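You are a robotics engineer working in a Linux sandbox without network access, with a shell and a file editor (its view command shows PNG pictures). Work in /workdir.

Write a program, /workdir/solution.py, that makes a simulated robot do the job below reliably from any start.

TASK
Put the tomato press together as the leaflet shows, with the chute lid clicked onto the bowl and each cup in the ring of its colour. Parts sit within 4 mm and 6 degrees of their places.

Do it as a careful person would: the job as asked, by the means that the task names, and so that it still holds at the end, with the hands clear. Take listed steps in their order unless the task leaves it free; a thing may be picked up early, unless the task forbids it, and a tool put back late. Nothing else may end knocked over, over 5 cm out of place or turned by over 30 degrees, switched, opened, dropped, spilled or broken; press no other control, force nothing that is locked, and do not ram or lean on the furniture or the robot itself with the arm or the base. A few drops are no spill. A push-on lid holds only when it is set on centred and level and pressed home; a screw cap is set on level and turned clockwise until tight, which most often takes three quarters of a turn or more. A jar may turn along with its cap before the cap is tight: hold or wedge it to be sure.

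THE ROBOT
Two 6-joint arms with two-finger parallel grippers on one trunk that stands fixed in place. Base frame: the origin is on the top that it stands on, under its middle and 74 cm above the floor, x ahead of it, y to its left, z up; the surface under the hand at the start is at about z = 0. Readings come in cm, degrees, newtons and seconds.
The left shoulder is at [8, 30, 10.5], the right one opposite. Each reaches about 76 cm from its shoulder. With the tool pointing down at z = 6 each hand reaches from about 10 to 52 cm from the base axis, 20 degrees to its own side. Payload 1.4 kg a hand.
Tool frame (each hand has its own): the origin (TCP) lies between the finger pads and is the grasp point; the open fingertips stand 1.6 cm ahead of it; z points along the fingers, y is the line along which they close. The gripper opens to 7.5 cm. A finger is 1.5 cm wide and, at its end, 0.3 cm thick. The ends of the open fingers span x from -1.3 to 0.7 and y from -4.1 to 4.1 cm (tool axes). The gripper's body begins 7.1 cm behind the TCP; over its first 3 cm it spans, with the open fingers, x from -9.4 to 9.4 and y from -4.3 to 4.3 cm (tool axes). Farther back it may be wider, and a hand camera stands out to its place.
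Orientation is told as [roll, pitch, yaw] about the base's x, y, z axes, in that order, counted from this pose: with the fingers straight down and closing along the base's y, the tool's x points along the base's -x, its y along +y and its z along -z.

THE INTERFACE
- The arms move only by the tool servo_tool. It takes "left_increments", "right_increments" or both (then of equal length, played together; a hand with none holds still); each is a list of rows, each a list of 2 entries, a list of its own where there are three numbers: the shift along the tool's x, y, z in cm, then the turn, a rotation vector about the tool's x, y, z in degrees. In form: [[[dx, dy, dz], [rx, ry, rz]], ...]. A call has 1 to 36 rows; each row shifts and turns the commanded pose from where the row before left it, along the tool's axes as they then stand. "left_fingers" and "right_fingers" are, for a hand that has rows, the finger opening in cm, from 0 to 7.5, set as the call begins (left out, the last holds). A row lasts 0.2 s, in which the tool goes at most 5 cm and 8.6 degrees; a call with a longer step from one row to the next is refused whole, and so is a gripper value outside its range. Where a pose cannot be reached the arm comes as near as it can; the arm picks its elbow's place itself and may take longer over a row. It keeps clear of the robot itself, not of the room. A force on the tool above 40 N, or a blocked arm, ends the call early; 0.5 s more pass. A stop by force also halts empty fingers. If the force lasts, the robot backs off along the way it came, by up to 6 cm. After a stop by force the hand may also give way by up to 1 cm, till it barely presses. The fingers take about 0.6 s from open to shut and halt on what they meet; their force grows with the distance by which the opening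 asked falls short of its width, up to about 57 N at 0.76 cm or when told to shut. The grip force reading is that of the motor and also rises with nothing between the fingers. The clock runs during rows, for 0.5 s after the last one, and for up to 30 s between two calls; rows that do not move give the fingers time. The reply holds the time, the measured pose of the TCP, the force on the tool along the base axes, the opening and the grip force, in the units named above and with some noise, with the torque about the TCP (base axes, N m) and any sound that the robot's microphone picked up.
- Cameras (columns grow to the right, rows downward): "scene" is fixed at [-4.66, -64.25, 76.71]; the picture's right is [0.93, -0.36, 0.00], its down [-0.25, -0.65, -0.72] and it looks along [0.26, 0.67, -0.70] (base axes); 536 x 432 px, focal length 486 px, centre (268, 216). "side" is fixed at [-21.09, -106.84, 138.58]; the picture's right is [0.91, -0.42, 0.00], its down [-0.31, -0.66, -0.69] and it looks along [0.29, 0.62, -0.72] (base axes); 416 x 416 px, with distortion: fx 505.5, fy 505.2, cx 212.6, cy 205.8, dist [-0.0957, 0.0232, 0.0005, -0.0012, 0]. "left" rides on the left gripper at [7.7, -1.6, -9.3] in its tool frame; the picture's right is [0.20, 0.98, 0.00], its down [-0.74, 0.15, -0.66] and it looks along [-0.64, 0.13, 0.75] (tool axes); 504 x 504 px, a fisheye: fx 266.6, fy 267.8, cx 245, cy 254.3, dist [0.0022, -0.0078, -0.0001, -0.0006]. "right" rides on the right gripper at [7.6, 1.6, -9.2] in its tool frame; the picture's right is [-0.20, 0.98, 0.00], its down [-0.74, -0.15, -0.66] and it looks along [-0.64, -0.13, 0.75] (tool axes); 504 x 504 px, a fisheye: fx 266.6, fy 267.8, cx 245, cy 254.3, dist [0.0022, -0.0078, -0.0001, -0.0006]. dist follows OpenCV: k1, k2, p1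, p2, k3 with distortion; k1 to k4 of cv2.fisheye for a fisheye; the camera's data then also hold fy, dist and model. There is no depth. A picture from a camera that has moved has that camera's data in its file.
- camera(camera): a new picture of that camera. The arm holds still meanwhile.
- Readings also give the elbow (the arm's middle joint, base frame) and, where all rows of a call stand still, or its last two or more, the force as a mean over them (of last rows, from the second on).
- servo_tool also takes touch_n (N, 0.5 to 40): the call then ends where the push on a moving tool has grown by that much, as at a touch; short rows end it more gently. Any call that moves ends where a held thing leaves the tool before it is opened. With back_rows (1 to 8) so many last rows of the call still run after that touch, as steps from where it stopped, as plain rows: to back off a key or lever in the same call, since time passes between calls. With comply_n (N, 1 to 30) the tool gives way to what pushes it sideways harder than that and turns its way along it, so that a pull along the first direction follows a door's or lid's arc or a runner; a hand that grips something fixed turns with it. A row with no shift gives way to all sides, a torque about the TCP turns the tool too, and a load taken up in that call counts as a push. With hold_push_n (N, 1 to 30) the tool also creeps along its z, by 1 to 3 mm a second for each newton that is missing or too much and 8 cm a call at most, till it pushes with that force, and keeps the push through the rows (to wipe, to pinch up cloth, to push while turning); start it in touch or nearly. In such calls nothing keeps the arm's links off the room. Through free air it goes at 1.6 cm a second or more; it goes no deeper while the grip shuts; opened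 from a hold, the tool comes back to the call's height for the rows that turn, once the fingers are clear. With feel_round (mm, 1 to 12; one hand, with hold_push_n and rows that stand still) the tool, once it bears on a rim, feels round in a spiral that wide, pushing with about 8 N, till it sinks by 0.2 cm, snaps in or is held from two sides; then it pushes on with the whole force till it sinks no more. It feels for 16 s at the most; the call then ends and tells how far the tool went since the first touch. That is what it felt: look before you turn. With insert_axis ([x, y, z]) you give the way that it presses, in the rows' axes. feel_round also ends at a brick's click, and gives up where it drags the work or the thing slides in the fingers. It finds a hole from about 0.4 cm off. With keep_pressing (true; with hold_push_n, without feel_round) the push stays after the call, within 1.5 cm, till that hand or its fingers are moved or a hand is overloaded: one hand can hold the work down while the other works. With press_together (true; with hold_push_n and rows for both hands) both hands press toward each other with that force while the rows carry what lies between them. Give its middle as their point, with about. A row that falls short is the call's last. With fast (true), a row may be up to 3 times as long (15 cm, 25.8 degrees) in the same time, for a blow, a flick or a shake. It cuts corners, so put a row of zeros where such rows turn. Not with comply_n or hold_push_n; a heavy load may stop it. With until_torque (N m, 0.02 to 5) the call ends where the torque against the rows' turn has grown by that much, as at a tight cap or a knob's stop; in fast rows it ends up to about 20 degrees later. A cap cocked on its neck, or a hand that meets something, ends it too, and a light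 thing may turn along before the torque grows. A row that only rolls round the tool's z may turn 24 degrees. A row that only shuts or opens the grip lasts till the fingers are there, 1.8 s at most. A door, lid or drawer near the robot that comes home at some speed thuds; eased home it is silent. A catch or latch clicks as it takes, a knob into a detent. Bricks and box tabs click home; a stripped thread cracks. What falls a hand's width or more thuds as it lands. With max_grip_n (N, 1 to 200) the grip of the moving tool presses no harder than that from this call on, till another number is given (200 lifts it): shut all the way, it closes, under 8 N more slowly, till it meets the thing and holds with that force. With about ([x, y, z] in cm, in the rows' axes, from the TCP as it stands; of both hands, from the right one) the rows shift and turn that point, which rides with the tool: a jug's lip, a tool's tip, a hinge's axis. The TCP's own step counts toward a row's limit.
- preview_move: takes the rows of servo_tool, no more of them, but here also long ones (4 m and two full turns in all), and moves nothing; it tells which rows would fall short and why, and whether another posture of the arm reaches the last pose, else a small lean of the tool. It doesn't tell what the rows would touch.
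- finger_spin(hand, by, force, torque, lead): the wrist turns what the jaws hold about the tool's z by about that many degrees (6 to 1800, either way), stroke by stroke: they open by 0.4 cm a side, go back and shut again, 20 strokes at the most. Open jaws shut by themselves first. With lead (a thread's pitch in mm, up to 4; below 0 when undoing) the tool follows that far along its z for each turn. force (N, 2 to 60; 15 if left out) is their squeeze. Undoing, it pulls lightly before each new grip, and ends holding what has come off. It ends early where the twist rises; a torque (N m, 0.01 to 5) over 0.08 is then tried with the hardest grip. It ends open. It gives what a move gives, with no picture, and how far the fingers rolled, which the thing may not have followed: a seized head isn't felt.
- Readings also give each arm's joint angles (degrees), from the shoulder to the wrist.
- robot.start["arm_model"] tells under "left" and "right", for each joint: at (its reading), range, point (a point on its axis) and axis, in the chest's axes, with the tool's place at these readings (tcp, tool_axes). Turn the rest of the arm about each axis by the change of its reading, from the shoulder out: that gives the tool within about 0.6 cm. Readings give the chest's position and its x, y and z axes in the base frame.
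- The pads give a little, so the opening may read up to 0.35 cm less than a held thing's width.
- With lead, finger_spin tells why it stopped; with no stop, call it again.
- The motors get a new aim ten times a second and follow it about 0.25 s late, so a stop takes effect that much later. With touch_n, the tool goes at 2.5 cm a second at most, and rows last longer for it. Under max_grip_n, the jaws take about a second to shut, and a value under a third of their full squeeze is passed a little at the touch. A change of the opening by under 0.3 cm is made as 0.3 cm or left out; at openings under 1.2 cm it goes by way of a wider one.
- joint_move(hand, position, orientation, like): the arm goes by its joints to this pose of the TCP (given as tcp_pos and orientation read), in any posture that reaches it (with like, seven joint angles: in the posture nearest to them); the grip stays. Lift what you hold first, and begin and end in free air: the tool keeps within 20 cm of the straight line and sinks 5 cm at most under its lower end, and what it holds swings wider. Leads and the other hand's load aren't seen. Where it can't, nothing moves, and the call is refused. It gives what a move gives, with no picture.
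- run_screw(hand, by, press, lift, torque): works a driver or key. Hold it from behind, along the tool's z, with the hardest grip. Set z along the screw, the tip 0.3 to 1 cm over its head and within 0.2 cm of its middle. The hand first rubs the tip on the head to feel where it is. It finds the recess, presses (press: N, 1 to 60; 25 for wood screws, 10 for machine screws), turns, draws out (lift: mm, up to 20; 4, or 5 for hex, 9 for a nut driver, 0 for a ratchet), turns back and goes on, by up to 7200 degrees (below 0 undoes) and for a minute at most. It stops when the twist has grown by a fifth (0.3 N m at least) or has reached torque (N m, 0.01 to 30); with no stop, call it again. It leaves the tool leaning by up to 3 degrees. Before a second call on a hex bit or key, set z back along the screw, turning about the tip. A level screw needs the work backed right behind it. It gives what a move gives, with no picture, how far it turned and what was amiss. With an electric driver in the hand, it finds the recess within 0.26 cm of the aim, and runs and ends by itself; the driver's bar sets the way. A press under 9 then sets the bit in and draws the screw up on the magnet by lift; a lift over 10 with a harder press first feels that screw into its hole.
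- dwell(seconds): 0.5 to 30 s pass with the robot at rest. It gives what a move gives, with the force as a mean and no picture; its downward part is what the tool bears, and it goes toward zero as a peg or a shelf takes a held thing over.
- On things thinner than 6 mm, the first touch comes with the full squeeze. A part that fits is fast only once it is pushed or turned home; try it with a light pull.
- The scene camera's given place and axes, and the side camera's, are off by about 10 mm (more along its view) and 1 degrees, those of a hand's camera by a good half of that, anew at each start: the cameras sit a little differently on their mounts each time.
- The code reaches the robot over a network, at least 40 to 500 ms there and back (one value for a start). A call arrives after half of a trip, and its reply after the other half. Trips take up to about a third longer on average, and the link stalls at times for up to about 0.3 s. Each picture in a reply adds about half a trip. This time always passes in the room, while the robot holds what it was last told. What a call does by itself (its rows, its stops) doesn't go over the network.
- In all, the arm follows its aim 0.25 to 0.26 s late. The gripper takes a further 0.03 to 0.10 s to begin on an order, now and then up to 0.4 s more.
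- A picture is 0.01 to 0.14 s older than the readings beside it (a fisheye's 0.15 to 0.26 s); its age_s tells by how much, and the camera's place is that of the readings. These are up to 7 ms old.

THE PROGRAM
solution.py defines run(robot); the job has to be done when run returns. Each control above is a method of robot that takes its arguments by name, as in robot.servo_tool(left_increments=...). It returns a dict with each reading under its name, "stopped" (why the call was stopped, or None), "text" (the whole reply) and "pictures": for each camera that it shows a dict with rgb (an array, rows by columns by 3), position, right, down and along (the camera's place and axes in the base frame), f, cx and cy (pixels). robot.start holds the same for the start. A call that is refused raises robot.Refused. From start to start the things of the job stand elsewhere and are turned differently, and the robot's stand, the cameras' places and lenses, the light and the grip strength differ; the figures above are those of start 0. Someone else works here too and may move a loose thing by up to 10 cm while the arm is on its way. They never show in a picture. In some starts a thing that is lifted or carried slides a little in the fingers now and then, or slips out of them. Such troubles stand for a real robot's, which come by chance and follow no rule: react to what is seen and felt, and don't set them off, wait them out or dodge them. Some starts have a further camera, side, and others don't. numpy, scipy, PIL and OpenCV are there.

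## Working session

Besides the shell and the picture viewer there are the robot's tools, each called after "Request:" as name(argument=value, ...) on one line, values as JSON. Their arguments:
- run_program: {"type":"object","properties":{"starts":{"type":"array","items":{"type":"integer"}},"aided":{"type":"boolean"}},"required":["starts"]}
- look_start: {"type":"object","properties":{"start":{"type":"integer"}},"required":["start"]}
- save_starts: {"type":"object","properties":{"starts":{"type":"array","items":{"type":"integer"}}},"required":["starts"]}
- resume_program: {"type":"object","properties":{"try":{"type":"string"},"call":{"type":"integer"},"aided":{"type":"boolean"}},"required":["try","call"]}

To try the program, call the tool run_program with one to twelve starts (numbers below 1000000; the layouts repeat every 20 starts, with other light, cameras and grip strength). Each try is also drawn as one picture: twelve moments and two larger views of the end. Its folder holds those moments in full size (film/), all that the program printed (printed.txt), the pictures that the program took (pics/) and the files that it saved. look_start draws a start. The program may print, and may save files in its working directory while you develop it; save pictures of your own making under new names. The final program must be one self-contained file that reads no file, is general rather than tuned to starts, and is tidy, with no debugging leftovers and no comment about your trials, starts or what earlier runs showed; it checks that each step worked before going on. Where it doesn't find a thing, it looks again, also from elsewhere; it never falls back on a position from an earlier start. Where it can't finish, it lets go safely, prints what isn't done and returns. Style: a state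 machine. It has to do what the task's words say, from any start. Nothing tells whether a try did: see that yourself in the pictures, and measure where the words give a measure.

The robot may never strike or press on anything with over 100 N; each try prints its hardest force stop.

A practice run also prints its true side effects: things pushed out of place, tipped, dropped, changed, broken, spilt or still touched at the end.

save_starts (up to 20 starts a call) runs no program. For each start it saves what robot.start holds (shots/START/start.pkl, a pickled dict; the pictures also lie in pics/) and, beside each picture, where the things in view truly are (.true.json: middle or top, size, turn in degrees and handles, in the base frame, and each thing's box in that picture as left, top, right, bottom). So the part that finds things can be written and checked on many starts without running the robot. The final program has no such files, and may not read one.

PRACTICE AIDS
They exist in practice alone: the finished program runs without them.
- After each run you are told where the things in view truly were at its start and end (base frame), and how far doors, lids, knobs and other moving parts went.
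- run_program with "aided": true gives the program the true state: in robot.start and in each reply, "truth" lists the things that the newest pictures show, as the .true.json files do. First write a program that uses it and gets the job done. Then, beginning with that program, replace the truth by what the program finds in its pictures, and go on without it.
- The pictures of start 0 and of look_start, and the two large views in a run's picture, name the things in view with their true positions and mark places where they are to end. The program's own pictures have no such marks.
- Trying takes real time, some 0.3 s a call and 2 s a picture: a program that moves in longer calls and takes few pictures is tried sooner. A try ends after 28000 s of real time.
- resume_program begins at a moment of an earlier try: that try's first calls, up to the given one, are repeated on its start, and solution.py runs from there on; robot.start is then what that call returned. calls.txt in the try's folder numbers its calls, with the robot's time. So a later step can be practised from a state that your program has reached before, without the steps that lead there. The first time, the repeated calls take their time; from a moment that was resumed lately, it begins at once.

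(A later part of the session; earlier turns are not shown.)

```bash
cd /workdir; cat src/i_plan.py
```

```text
# ---------------------------------------------------------------- grips and ways

TURNS = np.arange(0, 360, 10)
DROPS = np.array([0, 0.3, 0.5, 0.7, 0.9, 1.1])
UNEASY = np.array([110, np.inf, np.inf, np.inf, 70, 130])
STAND_OFF, HOVER, FAR, LEAST_ROOM = 3.5, 2.0, 4.0, 0.15


@dataclasses.dataclass
class Hold:
    """A way to hold a part."""

    lip: tuple          # radius and height of the edge that the fingers pass; at radius 0 they take it across
    depth: float        # how far they pass it
    width: float        # of what they hold
    gape: float         # how much wider than that they are opened
    tilts: tuple        # of the tool from the upright
    lean: float = 0     # of the wall that they hold
    shut: float = 0     # the opening asked for to hold it
    slant: bool = False  # the fingers come and go along their own length, and not along the wall

    def stance(self, part):
        """The pose for which the part is gripped: its own, but a soft ring is taken as if it lay level."""
        if not self.shut:
            return part.world
        middle = shift(*part.middle)
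        M = part.world @ middle
        return pose(turn_onto(M[:3, 2], UP) @ M[:3, :3], M[:3, 3]) @ inv(middle)

    def grip(self, turn, side, tilt):
        """The tool's pose in the part's axes, and the way in which it comes off the part."""
        wall = rot_z(turn) @ rot_x(-side * self.lean)
        R = wall @ rot_y(-tilt) @ TOOL_DOWN
        tips = rot_z(turn) @ [0, side * self.lip[0], self.lip[1]]
        beyond = self.depth / 2 * math.tan(math.radians(tilt - 20)) if tilt < 55 else 1.2
        tips += wall @ [max(beyond, -1.2), 0, -self.depth]
        away = -R[:, 2] / max(math.cos(math.radians(tilt)), 0.7) if self.slant else wall[:, 2]
        return pose(R, tips - R @ [-0.13, 0, 1.6]), away

    def for_setting_aside(self):
        """The same hold at all the tilts that may help to set a part down elsewhere, or to stand it up."""
        tilts = range(-15, 46, 15) if self.shut or self.lip[0] else range(-45, 121, 15)
        return dataclasses.replace(self, tilts=tilts, slant=not self.shut)


@dataclasses.dataclass
class Step:
    """A step of the leaflet."""

    part: str
    host: str           # what it sits on
    seat: np.ndarray    # its pose in the host's axes
    entry: float        # the height over the seat at which the narrow fit begins
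    weight: float
    holds: list
    spares: tuple = ()  # further holds, good only for setting it aside
    period: int = 10    # it fits its seat at every so many degrees of turn
    play: float = 0     # how far it can turn either way in that fit
    clicks: bool = False
    aside: bool = False  # it is only set down on the table, to be taken anew

    def set_aside(self, base, place, period=10):
        """The step that sets the same part down at a pose on the table."""
        holds = [hold.for_setting_aside() for hold in self.holds] + list(self.spares)
        return Step(self.part, "base", inv(base.world) @ place, 0.5, self.weight, holds, period=period, aside=True)


def edgewise(radius, height):
    """The hold on a wide rim for which the tool lies nearly in the rim's plane."""
    return Hold((radius, height), 0.6, 0.7, 2.4, (55, 65, 72), slant=True)


def leaflet_steps(red_side):
    """The steps in their order; red_side is the side of the base (1 or -1) on which the red ring lies."""
    tilts = (10, 20, 30, 40, 50)
    cups = [Step(name, "base", shift(side * RING[0], RING[1], 0.45), 0.85, 0.5,
                 [Hold((3.26, 7.0), 1.6, 0.35, 2.0, (0, 10, 20, 30, 40), lean=3)],
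                 spares=[Hold((0, 7.0), 3.0, 6.5, 1.0, range(45, 121, 15), slant=True)])
            for name, side in (("red cup", red_side), ("green cup", -red_side))]
    return cups + [
        Step("bowl", "base", shift(0, 0, 9.9), 1.8, 1.6, [Hold((5.33, 6.2), 2.0, 0.4, 2.0, tilts)], spares=[edgewise(5.33, 6.2)], period=360, play=1.8),
        Step("seal", "base", shift(0, 0, 10.4), 1.3, 0.1, [Hold((0, 1.15), 0.75, 4.44, 1.1, (11, 14, 18, 22), shut=4.2)],
             spares=[Hold((1.83, 1.15), 0.75, 0.7, 1.2, range(-15, 46, 15))]),
        Step("cage", "bowl", shift(0, 0, 0.5), 5.7, 0.6, [Hold((4.78, 6.38), 1.0, 0.4, 1.8, tilts)], spares=[edgewise(4.78, 6.38)], period=60),
        Step("sieve", "bowl", shift(0, 0, 0.5), 1.2, 0.9, [Hold((4.22, 7.6), 1.2, 0.45, 1.8, tilts)], spares=[edgewise(4.22, 7.6)]),
        Step("auger", "base", shift(0, 0, 11.75), 2.6, 0.9, [Hold((0, 7.4), 1.9, 1.52, 2.0, tilts)], spares=[Hold((0, 4.6), 2.4, 5.6, 1.8, range(60, 136, 15), slant=True)], period=60, play=10),
        Step("lid", "bowl", shift(0, 0, 5.4), 0.9, 1.0, [Hold((0, 8.5), 2.8, 4.86, 2.2, tilts + (60,))], clicks=True),
        Step("funnel", "lid", shift(0, 0, 7.2), 1.3, 0.5, [Hold((5.18, 3.6), 1.8, 0.25, 1.7, (-20, 0, 20, 40), lean=48)]),
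        Step("pusher", "lid", shift(0, 0, 4.25), 4.6, 1.0, [Hold((0, 7.9), 2.2, 2.56, 2.0, (30, 40, 50, 60))])]


def tucked(swing):
    """A posture that is high and near the shoulder, with the camera on the table."""
    return np.array([swing, -27, 100, 85, 90, 0], float)


def raised(M, by):
    return shift(0, 0, by) @ M


class Room:
    """What an arm has to keep clear of."""

    def __init__(self, scene, arm, other, other_posture):
        self.scene, self.arm = scene, arm
        self.solids = [(MAST, np.eye(4))] + [([s for s in t.solids if s.drawn or t.name not in TRAYS], t.world)
                                             for t in scene.known() if t.holder is not arm]
        self.load = [np.pad(apply(t.pose, t.points[::len(t.points) // 150 + 1]), ((0, 0), (0, 1)))
                     for t in scene.known() if t.holder is arm]
        hand = placed(other.true_tool(other_posture), gripper_balls(other.side, WIDE_OPEN))
        self.other = np.r_[self.links(other, other_posture), hand[hand[:, 3] > 0], hand[::7]] + [0, 0, 0, 4]

    @staticmethod
    def links(arm, q):
        frames = link_frames(arm.side, q)
        return np.concatenate([placed(frames[k], balls) for k, balls in LINK_BALLS.items()], -2)

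    def gaps(self, q, width, loaded=True):
        """For each posture, the room left to the table, to the other arm and to each thing, up to FAR."""
        hand = np.vstack([gripper_balls(self.arm.side, width), *(self.load if loaded else [])])
        balls = np.concatenate([placed(self.arm.true_tool(q), hand), self.links(self.arm, q)], 1)
        centres, radii = balls[..., :3].reshape(-1, 3), balls[..., 3].ravel()
        near = norm(centres - self.other[:, :3].mean(0), axis=1) < 40
        to_arm = np.full(len(centres), np.inf)
        to_arm[near] = (cdist(centres[near], self.other[:, :3]) - self.other[:, 3]).min(1)
        gaps = [centres[:, 2] - 0.3, to_arm] + [distance_to(s, M, centres, FAR + radii) for s, M in self.solids]
        return np.minimum((np.array(gaps) - radii).reshape(len(gaps), len(q), -1).min(2), FAR).T

    def strain(self, tools, width, least=LEAST_ROOM):
        """For rows of tool poses, the cost of each pose: it grows near the joints' limits and near things.

        It is infinite for the whole row where one of its poses is out of reach."""
        q = self.arm.posture_for(tools)
        reached = norm((self.arm.true_tool(q) - tools)[..., :3, 3], axis=-1) < 0.1
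        slack = np.where(reached, leeway(q), -1)
        cost = 4 * np.exp(-np.maximum(slack, 0) / 5) + (((q - [0, 0, 0, 0, 90, 0]) / UNEASY) ** 2).sum(-1)
        fine = slack.min(1) > 1
        cost[~fine] = np.inf
        if fine.any():
            gaps = self.gaps(q[fine].reshape(-1, 6), width, loaded=False).reshape(fine.sum(), q.shape[1], -1)
            cost[fine] += np.where(gaps.min(2) > least, 5 * np.exp(-gaps / 0.7).sum(2), np.inf)
        return cost

    def detours(self, q, backs=(0, 7)):
        """Postures over this one, and between it and the tucked one."""
        tool, out = forward(self.arm.side, q), [tucked(q[0]), (q + tucked(q[0])) / 2]
        across = rot_z(-self.arm.side * q[0])[:, 1]
        for rise, back in itertools.product((2.5, 5, 8, 12, 17), backs):
            for pitch in (0, 10, 20, 30, 40):
                higher = pose(rot(-pitch * across) @ tool[:3, :3], tool[:3, 3] + rise * UP - back * np.cross(across, UP))
                if leeway(inverse(self.arm.side, higher)) > 1:
                    out.append(inverse(self.arm.side, higher))
                    break
        return out

    def route(self, goal, width, margin):
        """The postures that lead the arm clear of everything to goal, or None."""
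        side, nodes = self.arm.side, [self.arm.q] + self.detours(self.arm.q)
        first = len(nodes)
        nodes += self.detours(goal) + [goal]
        ends = np.array([nodes[0], goal])
        end_gaps, end_places = self.gaps(ends, width), forward(side, ends)[:, :3, 3]

        @functools.cache
        def length(i, j):
            return way_length(side, nodes[i], nodes[j])

        @functools.cache
        def clear(i, j):
            q = np.linspace(nodes[i], nodes[j], int(length(i, j) / 1.5) + 2)
            away = cdist(forward(side, q)[:, :3, 3], end_places)[..., None]
            needed = np.minimum(end_gaps - 0.3 * np.abs(end_gaps) - 0.15 + 0.06 * margin * away, margin).min(1)
            return all((self.gaps(q[some], width) > needed[some]).all() for some in (np.s_[1::4], np.s_[:]))

        last = len(nodes) - 1
        ways = [(0, last)] + [(0, k, last) for k in range(1, last)]
        ways += [(0, i, j, last) for i in range(1, first) for j in range(first, last)]
        for way in sorted(ways, key=lambda w: sum(length(*leg) + 4 for leg in zip(w, w[1:]))):
            if all(clear(*leg) for leg in sorted(zip(way, way[1:]), key=lambda leg: length(*leg))):
                return [nodes[k] for k in way[1:]]
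        return None


@dataclasses.dataclass
class Plan:
    arm: Arm
    hold: Hold
    grip: np.ndarray    # the tool's pose in the part's axes
    away: np.ndarray    # the way off the part, in its axes
    turn: float         # of the part on its seat
    drop: float         # the height over the seat at which it is let go
    cost: float

    def before(self, part, distance):
        """The tool's pose when its fingers are that far off the part."""
        return self.hold.stance(part) @ shift(*self.away * (self.hold.depth + distance)) @ self.grip

    def on(self, part):
        """The tool's pose when it holds the part."""
        return self.hold.stance(part) @ self.grip


def seat_of(scene, step):
    return scene.things[step.host].world @ step.seat


def hover_height(scene, step):
    """How high over its seat a part is clear of all that stands round the seat."""
    part, seat = scene.things[step.part], seat_of(scene, step)[:3, 3]
    points = np.concatenate([apply(t.world, t.points) for t in scene.known() if t is not part])
    under = norm((points - seat)[:, :2], axis=1) < part.foot + 0.3
    return max(points[under, 2].max(initial=0) - seat[2] + 0.3, step.entry) + HOVER


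def put_costs(room, step, hold, grips, least=LEAST_ROOM):
    """For tool poses in the seat's axes: what it costs to set the part down so, and from what height it drops."""
    heights = np.r_[DROPS, np.linspace(DROPS[-1], hover_height(room.scene, step), 4)[1:]]
    lifts = np.array([shift(0, 0, h) for h in heights])
    strain = room.strain(lifts @ seat_of(room.scene, step) @ grips[:, None], hold.width + 0.6, least)
    costs = np.maximum.accumulate(strain[:, ::-1], axis=1)[:, ::-1][:, :len(DROPS)] + 2.5 * DROPS
    return costs.min(1), DROPS[costs.argmin(1)]


def best_plan(room, step, shunned=(), near=None):
    """The grip with which this arm can best take the part where it stands, and set it on its seat.

    Grips like the shunned ones cost more, and so do those far from the tool's pose near."""
    part, best = room.scene.things[step.part], None
    fits = (TURNS - TURNS[:, None]) % step.period == 0
    for hold in step.holds:
        for tilt, side in itertools.product(hold.tilts, (-1, 1) if hold.lip[0] else (1,)):
            grips, aways = (np.array(v) for v in zip(*(hold.grip(turn, side, tilt) for turn in TURNS)))
            backs = np.array([[shift(*away * d) for d in (0, hold.depth, hold.depth + STAND_OFF)] for away in aways])
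            tools = hold.stance(part) @ backs @ grips[:, None]
            take = room.strain(tools, hold.width + hold.gape).max(1) + abs(tilt - 25) / 40
            for earlier in shunned:
                take += 3 * np.exp(-norm((grips - earlier)[:, :3, :3], axis=(1, 2)) / 0.5)
            if near is not None:
                take += np.minimum(norm((tools[:, -1] - near) * [4, 4, 4, 0.5], axis=(1, 2)), 2.5)
            if take.min() >= (best.cost if best else np.inf):
                continue
            put, drops = put_costs(room, step, hold, grips)
            costs = np.where(fits, take[:, None] + put, np.inf)
            i, j = np.unravel_index(costs.argmin(), costs.shape)
            if costs[i, j] < (best.cost if best else np.inf):
                best = Plan(room.arm, hold, grips[i], aways[i], TURNS[j] - TURNS[i], drops[j], costs[i, j])
    return best


def plan_as_held(room, step, plan):
    """The plan again, for the way in which the part truly sits in the fingers; None if it can't be set down so."""
    turns = (plan.turn + TURNS)[TURNS % step.period == 0]
    grips = spin(2, turns) @ inv(room.scene.things[step.part].pose)
    put, drops = put_costs(room, step, plan.hold, grips, least=-0.1)
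    put += np.minimum(np.abs(wrap(turns - plan.turn)) / 20, 1.5)
    k = put.argmin()
    return dataclasses.replace(plan, turn=turns[k], drop=drops[k]) if np.isfinite(put[k]) else None


def free_places(scene, part, count):
    """Level, roomy places among the things, and at a handy distance from a shoulder, for a part to stand on."""
    things = [t for t in scene.known() if t is not part]
    bounds = ConvexHull(np.concatenate([apply(t.world, t.points)[:, :2] for t in things])).equations
    places = TABLE[::37]
    places = places[(places @ bounds[:, :2].T + bounds[:, 2]).max(1) < -part.foot]
    places = np.c_[places, np.zeros(len(places))]
    for tray in (t for t in things if t.name in TRAYS):
        places[np.abs(apply(inv(tray.world), places))[:, :2].max(1) < tray.foot, 2] = part.stands_at
    R = rot_z(heading(scene.base.world[:, 0]))
    outline = part.points[::len(part.points) // 80 + 1] @ R.T
    points = (places[:, None] + outline).reshape(-1, 3)
    rooms = [distance_to([s for s in t.solids if s.drawn], t.world, points, 3).reshape(len(places), -1).min(1)
             + 1.5 * (t.name in TRAYS) for t in things]
    rooms = np.min(rooms, axis=0)
    to_shoulders = cdist(places[:, :2], [(6, 30), (6, -30)])
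    worth = rooms - np.abs(to_shoulders - 36).min(1) / 6 - np.maximum(to_shoulders.max(1) - 55, 0) / 15
    chosen = []
    for k in np.argsort(-worth):
        if rooms[k] > 2 and len(chosen) < count and all(norm(places[k] - p) > 8 for p in chosen):
            chosen.append(places[k])
    return [pose(R, p) for p in chosen]
```

```bash
cd /workdir; cat src/j_job.py
```

```text
# ---------------------------------------------------------------- the job, as a state machine

LOOKOUTS = [(name, tucked(swing)) for name, swing in
            (("left", 15), ("right", 15), ("left", 60), ("right", 60), ("right", -35), ("left", -35))]
LOOKOUTS += [(name, np.array([swing, -2.0, 80, 84, 90, 0])) for name in SIDES for swing in (-20, 15, 50)]
IN_HAND = sigmas(0.15, 0.15, 0.15, 2, 2, 2)
SLID = sigmas(0.5, 0.5, 0.6, 7, 7, 7)
NUDGED = sigmas(1.2, 1.2, 0.05, 0.1, 0.1, 8)
TURNED = sigmas(0, 0, 0, 0, 0, 15)
SET_DOWN = sigmas(0.15, 0.15, 0.3, 1.5, 1.5, 2)
JOSTLED = sigmas(0.04, 0.04, 0.01, 0.1, 0.1, 0.3)
MOVED_AT_MOST = 14
LIGHT_PUSH = 3
CLICK_PUSHES = (12, 17, 22, 27, 32)
FEELING = [(radius, 0) for radius in (0.1, 0.2, 0.3, 0.4)] + [(0.15, s * k) for k in (0.7, 1.4, 2.1, 2.8) for s in (1, -1)]
PATIENCE = 14


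class Job:
    """Each state is a method that returns the next one."""

    def __init__(self, robot):
        self.robot, belief = robot, Belief()
        self.scene = Scene(belief)
        self.arms = {name: Arm(robot, name, belief) for name in SIDES}
        self.arm, self.view, self.plan = self.arms["right"], None, None
        self.todo, self.done, self.undone = [], [], []
        self.lookouts, self.shunned, self.setbacks = list(LOOKOUTS), [], 0

    def run(self, state):
        while state is not None:
            try:
                state = state()
            except Stopped as why:
                state = self.setback(f"the arm was stopped: {why}", self.recover)

    # What the states share

    @property
    def step(self):
        return self.todo[0]

    @property
    def part(self):
        return self.scene.things[self.step.part]

    @property
    def hold(self):
        return self.plan.hold

    @property
    def holding(self):
        return bool(self.todo) and self.part.holder is self.arm

    def setback(self, what, state):
        """Goes on with that state, unless this step has gone wrong too often."""
        print(f"{self.step.part}: {what}" if self.todo else what)
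        self.setbacks += 1
        if self.setbacks > PATIENCE + 4:
            return self.report
        return self.give_up if self.setbacks == PATIENCE else state

    def other(self, arm):
        return next(other for other in self.arms.values() if other is not arm)

    def parked(self, arm):
        """The arm waits swung outward, and the more so where the things show that the table goes on."""
        edge = max(apply(t.world, t.points)[:, 1].dot(arm.side).max() for t in self.scene.known())
        return tucked(-80 if edge > 51 else -35)

    def room(self, arm):
        """What the arm has to keep clear of once the other one is parked."""
        return Room(self.scene, arm, self.other(arm), self.parked(self.other(arm)))

    def take_arm(self, arm):
        """Parks the other arm, and works on with this one."""
        self.arm = self.other(arm)
        if np.abs(self.arm.q - self.parked(self.arm)).max() > 3:
            self.go(self.parked(self.arm))
        self.arm = arm

    def go(self, posture, opening=None):
        arm, other = self.arm, self.other(self.arm)
        room, width = Room(self.scene, arm, other, other.q), max(arm.width, opening or 0)
        way = room.route(posture, width, 2.0) or room.route(posture, width, 1.0)
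        if way is None:
            raise Stopped("there is no clear way")
        arm.travel(way, fingers=opening)

    def look(self, watched=None, doubt=None, reach=28):
        """Takes a picture and follows the things near the hand in it; tells whether the watched one is there."""
        scene, arm = self.scene, self.arm
        self.view, missed = arm.look(), []
        seen = None if watched is None else scene.follow(arm, self.view, watched, doubt)
        for thing in scene.known():
            near = norm((thing.world - arm.world)[:3, 3]) < reach and (thing.name not in TRAYS or reach > 50)
            if near and thing is not watched and scene.follow(arm, self.view, thing) is False:
                missed.append(thing)
        for thing in missed:
            if thing.holder is None and thing.name not in TRAYS:
                scene.find(arm, self.view, thing, MOVED_AT_MOST)
        return seen

    def look_better(self, thing, doubt):
        """Looks at a thing from that posture close by which shows most of it."""
        arm, here, room = self.arm, self.arm.q, self.room(self.arm)
        postures, shown = np.array(room.detours(here, (-6, -3, 0, 5))), []
        postures = postures[room.gaps(postures, arm.width).min(1) > 1.5]
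        for arm.q in postures:
            M, blockers = inv(arm.camera) @ thing.world, self.scene.blockers(arm, thing)
            shown.append(Outline(self.view, thing.solids, M, blockers).weight.sum())
        arm.q = here
        if shown:
            self.go(postures[np.argmax(shown)])
        return self.look(thing, doubt)

    def over_seat(self, height, x=0.0, y=0.0, turn=0.0):
        """The tool's pose that holds the part as it is to sit, at this height over its seat."""
        seat = seat_of(self.scene, self.step) @ spin(2, self.plan.turn + turn)
        return shift(x, y, height) @ seat @ inv(self.part.pose)

    def off_seat(self, step):
        """The pose of a step's part in the axes of its seat."""
        return inv(seat_of(self.scene, step)) @ self.scene.things[step.part].world

    def height(self):
        return self.part.world[2, 3] - seat_of(self.scene, self.step)[2, 3]

    def seated(self, step):
        off = self.off_seat(step)
        turn = abs(wrap(heading(off[:, 0]) * 360 / step.period)) * step.period / 360
        return norm(off[:2, 3]) < 0.4 and abs(off[2, 3]) < 0.45 and tilt_of(off) < 5 and turn < 5.5

    def clicked(self):
        return "snap" in self.arm.heard or "click" in self.arm.heard

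    def still_there(self):
        """Takes a picture of the part where it stands, and finds its turn anew; tells whether it is there."""
        if self.part.features:
            self.scene.doubt(self.part, TURNED)
        return self.look(self.part, NUDGED if self.part.holder is None else SLID)

    def still_held(self):
        """Takes a picture; tells whether it and the fingers' opening show the part in the hand."""
        seen = self.look(self.part, SLID)
        slid = norm((self.part.pose @ self.plan.grip)[:3, 3])
        if self.hold.shut:
            return seen is not False and slid < 1.2
        return 0.3 * self.hold.width < self.arm.width < self.hold.width + 0.8

    # The states

    def rise(self):
        """Both hands rise from the table."""
        for arm in self.arms.values():
            self.scene.fit_fingers(arm, View(self.robot.start["pictures"][arm.name]))
            tool, across = forward(arm.side, arm.q), rot_z(-arm.side * arm.q[0])[:, 1]
            lifted = pose(rot(-15 * across) @ tool[:3, :3], tool[:3, 3] + 7 * UP)
            arm.travel([inverse(arm.side, lifted), tucked(arm.q[0])])
            arm.align_aim(tucked(15))
        return self.survey

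    def survey(self):
        """Looks over the table from one lookout after another, until every thing is found."""
        scene, trays_too = self.scene, len(LOOKOUTS) - len(self.lookouts) < 4
        missing = [thing for thing in scene.things.values() if thing.pose is None]
        if not self.lookouts or not any(trays_too or thing.name not in TRAYS for thing in missing):
            return self.begin
        name, posture = self.lookouts.pop(0)
        self.arm = self.arms[name]
        if self.other(self.arm).q[0] > 30 or self.other(self.arm).q[1] > -20:
            self.other(self.arm).travel([tucked(15)])
        self.arm.travel([posture])
        self.view = self.arm.look()
        scene.fit_fingers(self.arm, self.view)
        for thing in scene.known():
            scene.follow(self.arm, self.view, thing)
        for thing in missing:
            scene.find(self.arm, self.view, thing)
        return self.survey

    def begin(self):
        """Lays the steps out for the base as it was found."""
        self.todo, self.lookouts = leaflet_steps(math.copysign(1, self.scene.red_side)), None
        if self.scene.base.pose is None:
            print("The base of the press was not found.")
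            return self.report
        return self.choose

    def seek(self):
        """The part isn't where it was thought to be: looks for it from here, then from above."""
        part, scene = self.part, self.scene
        if part.pose is not None:
            if scene.find(self.arm, self.view, part, MOVED_AT_MOST):
                return self.choose
            self.go(tucked(self.arm.q[0]))
            part.pose = part.holder = None
            self.look(reach=60)
            if scene.find(self.arm, self.view, part):
                return self.choose
        for name, posture in sorted(LOOKOUTS, key=lambda lookout: lookout[0] != self.arm.name):
            self.take_arm(self.arms[name])
            self.go(posture)
            self.look(reach=60)
            if scene.find(self.arm, self.view, part):
                return self.choose
        print(f"The {part.name} was not found.")
        return self.give_up

    def choose(self):
        """Picks the arm and the grip for the next step."""
        self.todo = [step for step in self.todo if not step.aside]
        if not self.todo:
            return self.finish
        if self.part.pose is None:
            return self.seek
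        self.plan = self.cheapest(self.step)
        return self.reach if self.plan else self.setback("no grip takes it from where it is to its seat", self.relay)

    def cheapest(self, step, start=None):
        """The best plan of either arm that has a way to the part, as it stands or if it stood at start."""
        part, stands = self.part, (self.part.pose, self.part.holder)
        if start is not None:
            part.pose, part.holder = start, None
        plans = filter(None, (best_plan(self.room(arm), step, self.shunned) for arm in self.arms.values()))
        best = next((plan for plan in sorted(plans, key=lambda plan: plan.cost) if self.room(plan.arm).route(
            plan.arm.posture_for(plan.before(part, STAND_OFF)), plan.hold.width + plan.hold.gape, 1.0)), None)
        part.pose, part.holder = stands
        return best

    def stopovers(self, place):
        """The poses in which the part may be let go at a place: upright, leaning a little, or lying sideways."""
        part, tilt = self.part, tilt_of(self.part.world)
        if tilt < 35 or not part.lying_tilts():
            return [place], [], []
        outward = [heading((place - arm.root)[:2, 3]) for arm in self.arms.values()]
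        lying = min(part.lying_tilts(), key=lambda lying: abs(lying - tilt))
        at = shift(*place[:3, 3])
        return ([place], [at @ part.resting(rot_z(turn) @ rot_y(part.rights_itself)) for turn in outward],
                [at @ part.resting(rot_z(turn + side) @ rot_y(lying)) for turn in outward for side in (-100, 100)])

    def relay(self):
        """Finds a pose on the table by way of which the part can get to its seat."""
        step, period = self.step, self.step.period if tilt_of(self.part.world) < 35 else 10
        onward = [(self.cheapest(step, place), place) for place in free_places(self.scene, self.part, 5)]
        onward = [(plan.cost, self.stopovers(place)) for plan, place in onward if plan]
        for kind in range(3):
            asides = [(cost, step.set_aside(self.scene.base, stopover, period))
                      for cost, stopovers in onward[:5 if kind == 0 else 3] for stopover in stopovers[kind]]
            ways = [(cost + plan.cost, plan, aside) for cost, aside in asides if (plan := self.cheapest(aside))]
            if ways:
                _, self.plan, aside = min(ways, key=lambda way: way[0])
                self.todo.insert(0, aside)
                return self.reach
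        return self.give_up

    def reach(self):
        """Goes to the part, and sees from close by whether the grip still suits it."""
        arm, part = self.plan.arm, self.part
        self.take_arm(arm)
        self.go(arm.posture_for(self.plan.before(part, STAND_OFF)), self.hold.width + self.hold.gape)
        seen = self.still_there()
        if seen is None:
            seen = self.look_better(part, SLID)
        if not seen:
            return self.setback("it isn't where it was", self.seek)
        step = dataclasses.replace(self.step, holds=[self.hold])
        self.plan = best_plan(self.room(arm), step, self.shunned, arm.world)
        if self.plan is None:
            return self.setback("this hand can't take it as it stands", self.choose)
        way = gap(arm.world, self.plan.before(part, STAND_OFF))
        if norm(way[:3]) > 2.5 or norm(way[3:]) > 15:
            self.go(arm.posture_for(self.plan.before(part, STAND_OFF)))
        return self.grasp

    def grasp(self):
        """Lowers the fingers over the part, shuts them and lifts it."""
        step, arm, part, plan, hold = self.step, self.arm, self.part, self.plan, self.hold
        arm.glide(plan.before(part, 1.2), speed=1)
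        if self.still_there() is False:
            return self.setback("it isn't where it was", self.seek)
        arm.settle(plan.before(part, 0.6), np.zeros(3), 0.15)
        arm.glide(plan.on(part), free=False)
        if norm((arm.world - plan.on(part))[:3, 3]) > 0.9:
            arm.glide(plan.before(part, STAND_OFF), free=False)
            self.shunned.append(plan.grip)
            return self.setback("the fingers met it", self.reach)
        arm.settle(plan.on(part), np.zeros(3), 0.12, tries=2)
        arm.set_fingers(hold.shut)
        nested = part.holder is not None
        self.scene.put(part, arm, part.world, IN_HAND)
        if hold.shut:
            part.squash(part.pose[1, :3], 1 - hold.shut / hold.width)
        arm.weight, arm.weight_at = step.weight, apply(part.pose, part.middle)
        arm.glide(raised(arm.world, max(hover_height(self.scene, step) - self.height(), 2) if nested else 2),
                  free=not nested)
        arm.heard = ""
        return self.carry if self.still_held() else self.lost

    def carry(self):
        """Takes the part to over its seat."""
        plan, planned = plan_as_held(self.room(self.arm), self.step, self.plan), self.part.pose
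        if plan is None:
            return self.setback("as it is held, it can't be set on its seat", self.set_down)
        self.plan = plan
        self.go(self.arm.posture_for(self.over_seat(hover_height(self.scene, self.step))))
        if not self.still_held():
            return self.lost
        slid = gap(planned, self.part.pose)
        if norm(slid[:3]) > 0.8 or norm(slid[3:]) > 8:
            return self.setback("it slid in the fingers", self.carry)
        return self.enter

    def enter(self):
        """Brings the part to just over its narrow fit, looks once more, and centres it."""
        step, arm, foot = self.step, self.arm, self.part.pose[:3, 3]
        if self.height() > step.entry + 3.5:
            arm.settle(self.over_seat(hover_height(self.scene, step) - 1), foot, 0.3)
        arm.glide(self.over_seat(step.entry + 0.8), speed=0.8)
        if not self.still_held():
            return self.lost
        arm.settle(self.over_seat(step.entry + 0.5), foot, 0.08)
        arm.heard = ""
        return self.lower

    def lower(self):
        """Lowers the part with a light push, first into its narrow fit and then down to its seat."""
        step, drop = self.step, self.plan.drop
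        for goal in sorted({max(step.entry - 1.2, drop), drop}, reverse=True):
            for push in (0, LIGHT_PUSH):
                if self.height() > goal + (0.25 if push else 0.1):
                    self.arm.glide(self.over_seat(goal), speed=0.4, free=False, push=push)
            if self.height() > goal + 0.5:
                return self.feel
        return self.press if step.clicks else self.release

    def feel(self):
        """The part bears on a rim: under a light push it is led round and turned until it sinks."""
        height = self.height()
        for radius, turn in FEELING:
            if turn and not self.step.play:
                break
            self.arm.glide(*(self.over_seat(height - 0.3, *rot_z(a)[:2, 0] * radius, turn * self.step.play)
                             for a in np.linspace(0, 360, 8)), free=False, push=LIGHT_PUSH)
            if self.height() < height - 0.3:
                self.scene.belief.turn(self.part, -(turn + 0.6 * np.sign(turn)) * self.step.play, 2)
                return self.lower
        self.arm.glide(self.over_seat(max(self.step.entry, height) + 1), free=False)
        return self.setback("it doesn't go onto its seat", self.enter)

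    def press(self):
        """Pushes straight down, harder each time, until the part clicks."""
        arm, tool = self.arm, self.over_seat(0)
        for push in CLICK_PUSHES:
            if not self.clicked():
                arm.glide(tool, free=False, push=push)
        arm.glide(arm.world, free=False)
        if self.clicked():
            return self.release
        arm.glide(self.over_seat(self.step.entry + 1), free=False)
        return self.setback("it didn't click", self.enter)

    def release(self):
        """Opens the fingers and draws them off the part."""
        step, arm, part = self.step, self.arm, self.part
        away, turn = part.world[:3, :3] @ self.plan.away, heading(self.off_seat(step)[:, 0])
        arm.set_fingers(self.hold.width + 0.8)
        arm.weight = 0
        self.scene.put(part, None if step.aside else self.scene.base,
                       seat_of(self.scene, step) @ pose(rot_z(turn)), SET_DOWN)
        self.scene.doubt(self.scene.things[step.host], JOSTLED)
        off = shift(*away * (self.hold.depth + 0.5)) @ arm.world
        arm.glide(off, raised(off, max(hover_height(self.scene, step) - self.hold.depth - 3, 1)), speed=0.8, free=False)
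        return self.check

    def check(self):
        """Sees whether the part sits on its seat."""
        if not (self.look(self.part, SLID) or self.look_better(self.part, SLID)):
            return self.setback("it isn't to be seen on its seat", self.seek)
        if not self.step.aside:
            if not (self.clicked() if self.step.clicks else self.seated(self.step)):
                self.shunned.append(self.plan.grip)
                return self.setback("it doesn't sit right", self.choose)
            self.done.append(self.step)
            self.setbacks = 0
        self.todo.pop(0)
        self.shunned = []
        return self.choose

    def lost(self):
        """The part is not in the fingers: it has fallen onto its seat, or onto the table."""
        part, arm, off = self.part, self.arm, self.off_seat(self.step)
        if norm(off[:2, 3]) < 1.5:
            return self.setback("it left the fingers over its seat", self.release)
        x, y = part.world[:2, 3]
        self.scene.put(part, None, pose(rot_z(heading(part.world[:, 0])), (x, y, part.stands_at)), STANDING)
        arm.weight = 0
        arm.set_fingers(self.hold.width + self.hold.gape)
        self.look()
        return self.setback("it isn't in the fingers", self.seek)

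    def set_down(self):
        """Finds a free place on which the part can be set down as it is held."""
        if self.step.aside and len(self.todo) > 1 and self.todo[1].part == self.step.part:
            self.todo.pop(0)
        for place in free_places(self.scene, self.part, 8):
            aside = self.step.set_aside(self.scene.base, place)
            if plan_as_held(self.room(self.arm), aside, self.plan):
                self.todo.insert(0, aside)
                return self.carry
        return self.report

    def recover(self):
        """After a stop the hand rises a little, looks, and takes the step up again."""
        self.arm.glide(raised(self.arm.world, 1.5), free=False)
        if self.lookouts is not None:
            return self.survey
        if self.holding:
            return self.carry if self.still_held() else self.lost
        self.look()
        return self.choose

    def give_up(self):
        """Leaves the rest undone; a part that is held is set down first."""
        state = self.set_down() if self.holding else self.finish
        kept = 1 if state == self.carry else 0
        self.todo, self.undone = self.todo[:kept], self.undone + self.todo[kept:]
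        return state

    def finish(self):
        """Both hands go clear."""
        self.take_arm(self.arm)
        self.go(tucked(self.arm.q[0]))
        return self.report

    def report(self):
        left = [step.part for step in self.undone + self.todo if not step.aside]
        print("Not put in place: " + ", ".join(left) + "." if left else "The press is put together.")


def run(robot):
    job = Job(robot)
    job.run(job.rise)
```

```bash
cd /workdir; cat src/c_vision.py src/e_kin.py
```

```text
# ---------------------------------------------------------------- pictures and model fitting

BINS = 8
BLURS = (4.0, 2.0, 1.0)
EDGE_FLOOR = 0.012
PIXEL_NOISE = 1.0
GRIPPER_PATCH = np.s_[430:480, 200:290]


class View:
    """A picture of a hand's camera with its fisheye lens, its tints and its edge maps."""

    def __init__(self, picture):
        self.lens = picture
        self.rgb = np.ascontiguousarray(picture["rgb"])
        self.size = np.array(self.rgb.shape[1::-1])
        self.usable = np.zeros(self.rgb.shape[:2], np.uint8)
        self.usable[3:-3, 3:-3] = 1
        y, x = np.indices(self.usable.shape)
        self.usable[np.hypot(x - picture["cx"], y - picture["cy"]) > 274] = 0
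        self.smooth = cv2.GaussianBlur(self.rgb.astype(np.float32), (0, 0), 0.8)
        logs = np.log(self.smooth + 25)
        r, g, b = cv2.split(logs)
        features = cv2.merge([(r + g + b) / 3, (r - g) * 0.9, ((r + g) / 2 - b) * 0.9])
        self.gx = cv2.Scharr(features, cv2.CV_32F, 1, 0) / 32
        self.gy = cv2.Scharr(features, cv2.CV_32F, 0, 1) / 32
        self.maps = None
        r, g, b = cv2.split(np.log(self.smooth + 8))
        self.tints = cv2.merge([(r + g + b) / 3, r - g, (r + g) / 2 - b])
        self.tints[..., 1:] -= np.median(self.tints[GRIPPER_PATCH], (0, 1))[1:]

    def likeness(self, colour):
        """For each pixel, how well (0 to 1) it goes with a colour: the mean and the spread of three tints."""
        off = (((self.tints - np.float32(colour[0])) / np.float32(colour[1])) ** 2).sum(2)
        return self.usable / (1 + (off / 5) ** 2)

    def project(self, points):
        """Pixels of points given in the camera's axes."""
        lens = self.lens
        x, y, z = np.moveaxis(points, -1, 0)
        r = np.sqrt(x * x + y * y) + 1e-9
        t = np.arctan2(r, z)
        k, t2 = [float(v) for v in lens["dist"]], np.minimum(t * t, 2.0)
        s = t * (1 + t2 * (k[0] + t2 * (k[1] + t2 * (k[2] + t2 * k[3])))) / r
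        return np.stack([lens["cx"] + lens["f"] * x * s, lens["cy"] + lens["fy"] * y * s], -1) - 0.5

    def index(self, pixels):
        p = np.clip(np.rint(pixels), 0, self.size - 1).astype(int)
        return p[..., 1], p[..., 0]

    def edge_maps(self):
        """For each blur and each direction, how much of an edge lies across it at each pixel."""
        if self.maps is None:
            xx, xy, yy = (self.gx ** 2).sum(2), (self.gx * self.gy).sum(2), (self.gy ** 2).sum(2)
            self.maps = np.zeros((len(BLURS), BINS) + xx.shape, np.float32)
            for k in range(BINS):
                c, s = math.cos(np.pi * k / BINS), math.sin(np.pi * k / BINS)
                across = np.maximum(c * c * xx + 2 * c * s * xy + s * s * yy, 0)
                e = np.maximum(across - 3 * (xx + yy - across), 0)
                e = e / (e + (1.5 * EDGE_FLOOR) ** 2) * self.usable
                wide = cv2.GaussianBlur(e, (0, 0), 7)
                for level, blur in enumerate(BLURS):
                    self.maps[level, k] = cv2.GaussianBlur(e, (0, 0), blur) - 0.6 * wide
        return self.maps

    def edges_across(self, pixels, normals, width):
        """Offsets and strengths (0 to 1) of the edges that lie across each normal."""
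        k = np.arange(-width - 1, width + 1.1, 0.5)
        side = normals[:, ::-1] * [-1, 1]
        gx = gy = 0
        for t in (-1.5, 0, 1.5):
            at = ((pixels + t * side)[:, None] + k[:, None] * normals[:, None]).astype(np.float32)
            gx, gy = (s + cv2.remap(g, at, None, cv2.INTER_CUBIC) / 3 for s, g in ((gx, self.gx), (gy, self.gy)))
        nx, ny = normals[:, 0, None, None], normals[:, 1, None, None]
        across, along = ((gx * nx + gy * ny) ** 2).sum(2), ((gy * nx - gx * ny) ** 2).sum(2)
        e = np.sqrt(across)
        left, mid, right = e[:, :-2], e[:, 1:-1], e[:, 2:]
        peak = (mid > left) & (mid >= right)
        offsets = k[1:-1] + np.where(peak, 0.25 * (left - right) / np.minimum(left - 2 * mid + right, -1e-9), 0)
        power = np.maximum(across - 3 * along, 0)[:, 1:-1]
        strength = peak * power / (power + EDGE_FLOOR ** 2)
        top = np.argsort(-strength, axis=1)[:, :4]
        return np.take_along_axis(offsets, top, 1), np.take_along_axis(strength, top, 1)

    def agreement(self, pixels, normals, sigma):
        """How much of an edge (0 to 1) lies within about sigma of each pixel."""
        offsets, strength = self.edges_across(pixels, normals, 2 * sigma + 1)
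        return (strength * np.exp(-0.5 * (offsets / sigma) ** 2)).max(1)


class Outline:
    """The edges that a view should show of some solids; all poses are in the camera's axes."""

    def __init__(self, view, solids, M, blockers=(), most=600):
        eye = inv(M)[:3, 3]
        p, t, n, there, outline = all_edges(solids, eye)
        self.ids = np.flatnonzero(there)
        self.whole = len(self.ids)
        seen = apply(M, p[self.ids])
        self.ids = self.ids[(view.usable[view.index(view.project(seen))] > 0) & (seen[:, 2] > 1)]
        self.ids = self.ids[::len(self.ids) // (3 * most) + 1]
        lifted = apply(M, p[self.ids] + 0.04 * n[self.ids])
        free = first_hit(solids, M, np.zeros(3), lifted) > 1
        for others, at in blockers:
            free[free] = first_hit(others, at, np.zeros(3), lifted[free]) > 0.985
        self.ids = self.ids[free]
        if len(self.ids) > most:
            self.ids = self.ids[np.linspace(0, len(self.ids) - 1, most).astype(int)]
        self.points, self.tangents, self.outline = p[self.ids], t[self.ids], outline[self.ids]
        seen = apply(M, self.points)
        self.pixels = view.project(seen)
        along = view.project(seen + 0.01 * self.tangents @ M[:3, :3].T) - self.pixels
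        self.normals = unit(along)[:, ::-1] * [-1, 1]
        self.weight = np.clip(norm(along, axis=1) * 100 * EDGE_STEP / 5, 0.1, 1)
        self.weight *= np.where(self.outline, 1.0, 0.6)
        self.jacobian = np.stack([view.project(apply(nudge(M, d), self.points)) - self.pixels
                                  for d in np.eye(6) * 0.01], -1) * 100


class Fit:
    """A pose in the camera's axes, what the edges tell of it, and how well they agree with it."""

    def __init__(self, M, info=None, score=0.0, count=0.0, merit=-1e9):
        self.pose, self.score, self.count, self.merit = M, score, count, merit
        self.info = np.zeros((6, 6)) if info is None else info
        self.pull = np.zeros(6)


def bin_of(normals):
    return np.rint(np.arctan2(normals[..., 1], normals[..., 0]) / np.pi * BINS).astype(int) % BINS


def match(offsets, strength, expected, sigma):
    """Soft choice among edge candidates: the offset taken and the belief in it."""
    w = strength * np.exp(-0.5 * ((offsets - expected[:, None]) / sigma) ** 2)
    total = w.sum(1) + 1e-9
    return (w * offsets).sum(1) / total, total / (total + 0.15)


def refine(view, solids, prior, spread, start, blockers=(), widths=(2.5, 1.5, 1.0)):
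    """Draws the edges of the solids onto those of the picture, from pose start.

    The prior pose holds within the covariance spread (of a nudge)."""
    M, stiffness, fit = start, inv(spread), Fit(start)
    for sigma in widths:
        o = Outline(view, solids, M, blockers)
        if len(o.ids) < 12:
            return Fit(M)
        offsets, strength = view.edges_across(o.pixels, o.normals, 2 * sigma + 1)
        J = np.einsum("ni,nij->nj", o.normals, o.jacobian)
        off, x = gap(prior, M), np.zeros(6)
        for s in sigma * np.array([1, 1, 0.85, 0.7, 0.7]):
            target, belief = match(offsets, strength, J @ x, s)
            w = belief * o.weight / PIXEL_NOISE ** 2
            info = J.T @ (J * w[:, None])
            x = np.linalg.solve(info + stiffness, J.T @ (w * target) - stiffness @ off)
        M = nudge(M, x)
        agree = (strength * np.exp(-0.5 * ((offsets - (J @ x)[:, None]) / 1.0) ** 2)).max(1)
        count = o.weight.sum()
        score = agree @ o.weight / count
        fit = Fit(M, info, score, count, (score - 0.25) * count * 0.4 - 0.5 * (off + x) @ stiffness @ (off + x))
        fit.pull = J.T @ (w * (target - J @ x))
    return fit


def locate(view, solids, prior, spread, blockers=(), tries=3, swarm=1500, turns=()):
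    """Searches the poses round the prior for those whose edges fit the picture, and refines the best.

    That one is also tried at these turns about its axis."""
    o = Outline(view, solids, prior, blockers, most=260)
    if len(o.ids) < 12:
        return Fit(prior)
    rng, root, maps = np.random.default_rng(0), np.linalg.cholesky(spread), view.edge_maps()
    J = (o.jacobian @ root).astype(np.float32)
    bins = bin_of(o.normals)
    across = np.einsum("ni,nij->nj", o.normals, J)
    sense = across.T @ across / len(across)
    x = np.r_[np.zeros((1, 6)), rng.normal(size=(2 * swarm, 6)) * 1.2]
    for level, pixels in ((0, 3.0), (0, 2.0), (1, 1.2), (1, 0.8), (2, 0.5), (2, 0.0)):
        row, column = view.index(o.pixels + (x.astype(np.float32) @ J.reshape(-1, 6).T).reshape(len(x), -1, 2))
        value = maps[level][bins, row, column] @ o.weight * BLURS[level] ** 0.5 * 0.5 - 0.5 * (x * x).sum(1)
        order, kept = np.argsort(-value)[:400], []
        while len(order) and len(kept) < (16 if pixels else tries):
            kept.append(x[order[0]])
            d = x[order] - kept[-1]
            order = order[((d @ sense) * d).sum(1) > max(pixels, 1.5) ** 2]
        x = np.array(kept)
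        if pixels:
            step = np.linalg.cholesky(inv(sense * 4 / pixels ** 2 + np.eye(6) * 4))
            x = np.r_[x, x[rng.integers(len(x), size=swarm // 2)] + rng.normal(size=(swarm // 2, 6)) @ step.T]
    fits = [refine(view, solids, prior, spread, nudge(prior, root @ v), blockers) for v in x]
    best = max(fits, key=lambda f: f.merit)
    fits = [refine(view, solids, prior, spread, best.pose @ spin(2, turn), blockers) for turn in turns]
    return max([best, *fits], key=lambda f: f.merit)


def carried(A, B):
    """How a nudge of A shows as a nudge of B."""
    D = inv(A) @ B
    J = np.kron(np.eye(2), D[:3, :3].T)
    J[:3, 3:] = D[:3, :3].T @ np.cross(np.eye(3), D[:3, 3]).T * np.pi / 180
    return J


def sigmas(*values):
    return np.diag(np.square(values)).astype(float)
# ---------------------------------------------------------------- arm kinematics, for arrays of postures

SIDES = {"left": 1, "right": -1}
LOW = np.array([-110.0, -33, 26, -85, 12, -116])
HIGH = np.array([125.0, 100, 142, 86, 168, 116])
JOINT_AXES = (2, 1, 1, 1, 0, 2)
JOINT_ZEROS = np.array([0, 0, 90, 90, 90, 0])
UPPER_ARM, FOREARM, WRIST = 26.4, (24.5, 0, 6), 7.4
WRIST_TO_TOOL = pose(TOOL_DOWN, (-4.4, 0, -16.63))
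HAND_MIDDLE = (-4.4, 0, -11)


def spin(axis, degrees):
    """Poses that turn about the x, y or z axis by these angles."""
    a = np.radians(degrees)
    M = np.broadcast_to(np.eye(4), np.shape(a) + (4, 4)).copy()
    i, j = (axis + 1) % 3, (axis + 2) % 3
    M[..., i, i] = M[..., j, j] = np.cos(a)
    M[..., j, i], M[..., i, j] = np.sin(a), -np.sin(a)
    return M


def joint_signs(side):
    return np.array([-side, 1, 1, 1, side, side])


def link_frames(side, q):
    """The frame after each of the six joints, and last that of the tool."""
    links = ((6, 30 * side, 10.5), (2, 0, 0), (0, 0, UPPER_ARM), FOREARM, (0, 0, -WRIST), (0, 0, 0))
    angles, M, frames = (np.asarray(q, float) - JOINT_ZEROS) * joint_signs(side), np.eye(4), []
    for k, link in enumerate(links):
        M = M @ shift(*link) @ spin(JOINT_AXES[k], angles[..., k])
        frames.append(M)
    return frames + [M @ WRIST_TO_TOOL]


def forward(side, q):
    return link_frames(side, q)[-1]


def inverse(side, M):
    """Joint angles for these tool poses; the elbow is stretched out where they lie too far."""
    M = M @ inv(WRIST_TO_TOOL)
    x, y, z = np.moveaxis(M[..., :3, 3] - [6, 30 * side, 10.5], -1, 0)
    swing = np.arctan2(y, x)
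    R = spin(2, -np.degrees(swing)) @ M
    pitch, roll = np.arctan2(R[..., 0, 2], R[..., 2, 2]), np.arctan2(R[..., 1, 0], R[..., 1, 1])
    lean = np.arcsin(np.clip(-R[..., 1, 2], -1, 1))
    r, z = np.hypot(x, y) - 2 + WRIST * np.sin(pitch), z + WRIST * np.cos(pitch)
    length, crook = math.hypot(FOREARM[0], FOREARM[2]), math.atan2(FOREARM[2], FOREARM[0])
    bend = np.arccos(np.clip((r * r + z * z - UPPER_ARM ** 2 - length ** 2) / (2 * UPPER_ARM * length), -1, 1))
    shoulder = np.arctan2(r, z) - np.arctan2(length * np.sin(bend), UPPER_ARM + length * np.cos(bend))
    elbow = bend + crook - np.pi / 2
    angles = np.stack([swing, shoulder, elbow, pitch - shoulder - elbow, lean, roll], -1)
    return np.degrees(angles) * joint_signs(side) + JOINT_ZEROS


def leeway(q):
    """Degrees to the nearest joint limit."""
    return np.minimum(q - LOW, HIGH - q).min(-1)


def jacobian(side, q):
    """The tool's nudge for a degree of each joint."""
    *frames, tool = link_frames(side, q)
    return np.array([carried(F, tool)[:, 3 + k] for F, k in zip(frames, JOINT_AXES)]).T * joint_signs(side)


def weight_pull(side, q, point=HAND_MIDDLE):
    """The lever by which a weight at this point of the tool turns each joint."""
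    *frames, tool = link_frames(side, q)
    weight_at = (tool @ np.r_[point, 1])[..., :3]
    return np.stack([(np.cross(weight_at - F[..., :3, 3], -UP) * F[..., :3, k]).sum(-1)
                     for F, k in zip(frames, JOINT_AXES)], -1) * joint_signs(side)


def gripper_balls(side, width):
    """Balls (x, y, z, radius) in tool axes that stand for the fingers, the gripper's body and its camera."""
    levels = np.array([[(x, width / 2 + y, z) for x in (xs[0], np.mean(xs), xs[1]) for y in ys] for xs, ys, z in FINGER])
    finger = np.concatenate([np.linspace(levels[0], levels[1], 4)[:-1], np.linspace(levels[1], levels[2], 4),
                             [levels[2] + [0, 0.2, -1.5]]]).reshape(-1, 3)
    fingers = np.c_[np.r_[finger, finger * [1, -1, 1]], np.zeros(2 * len(finger))]
    body = [(x, y, -8.2, 1.7) for x in (-7.7, -4.4, -1.2) for y in (-3, 0, 3)]
    motor = [(-4.4, 0, z, 3.5) for z in (-11.5, -15)]
    camera = [(7.7, -1.6 * side, -9.6, 2.3), (5, -side, -11, 1.6), (2, -side / 2, -12, 1.6)]
    return np.r_[fingers, body, motor, camera]


LINK_BALLS = {1: [(0, 0, z, 4.2) for z in (0, 7, 14, 21, 26.4)],
              2: [(x, 0, 6, 4.2) for x in (5, 11.5, 18, 24.5)],
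              4: [(0, 0, 0, 4.4), (0, 0, 4, 4.4)]}


def placed(M, balls):
    """The balls for each of the poses M."""
    balls = np.asarray(balls, float)
    centres = balls[:, :3] @ M[..., :3, :3].swapaxes(-1, -2) + M[..., None, :3, 3]
    return np.concatenate([centres, np.broadcast_to(balls[:, 3:], centres.shape[:-1] + (1,))], -1)
```

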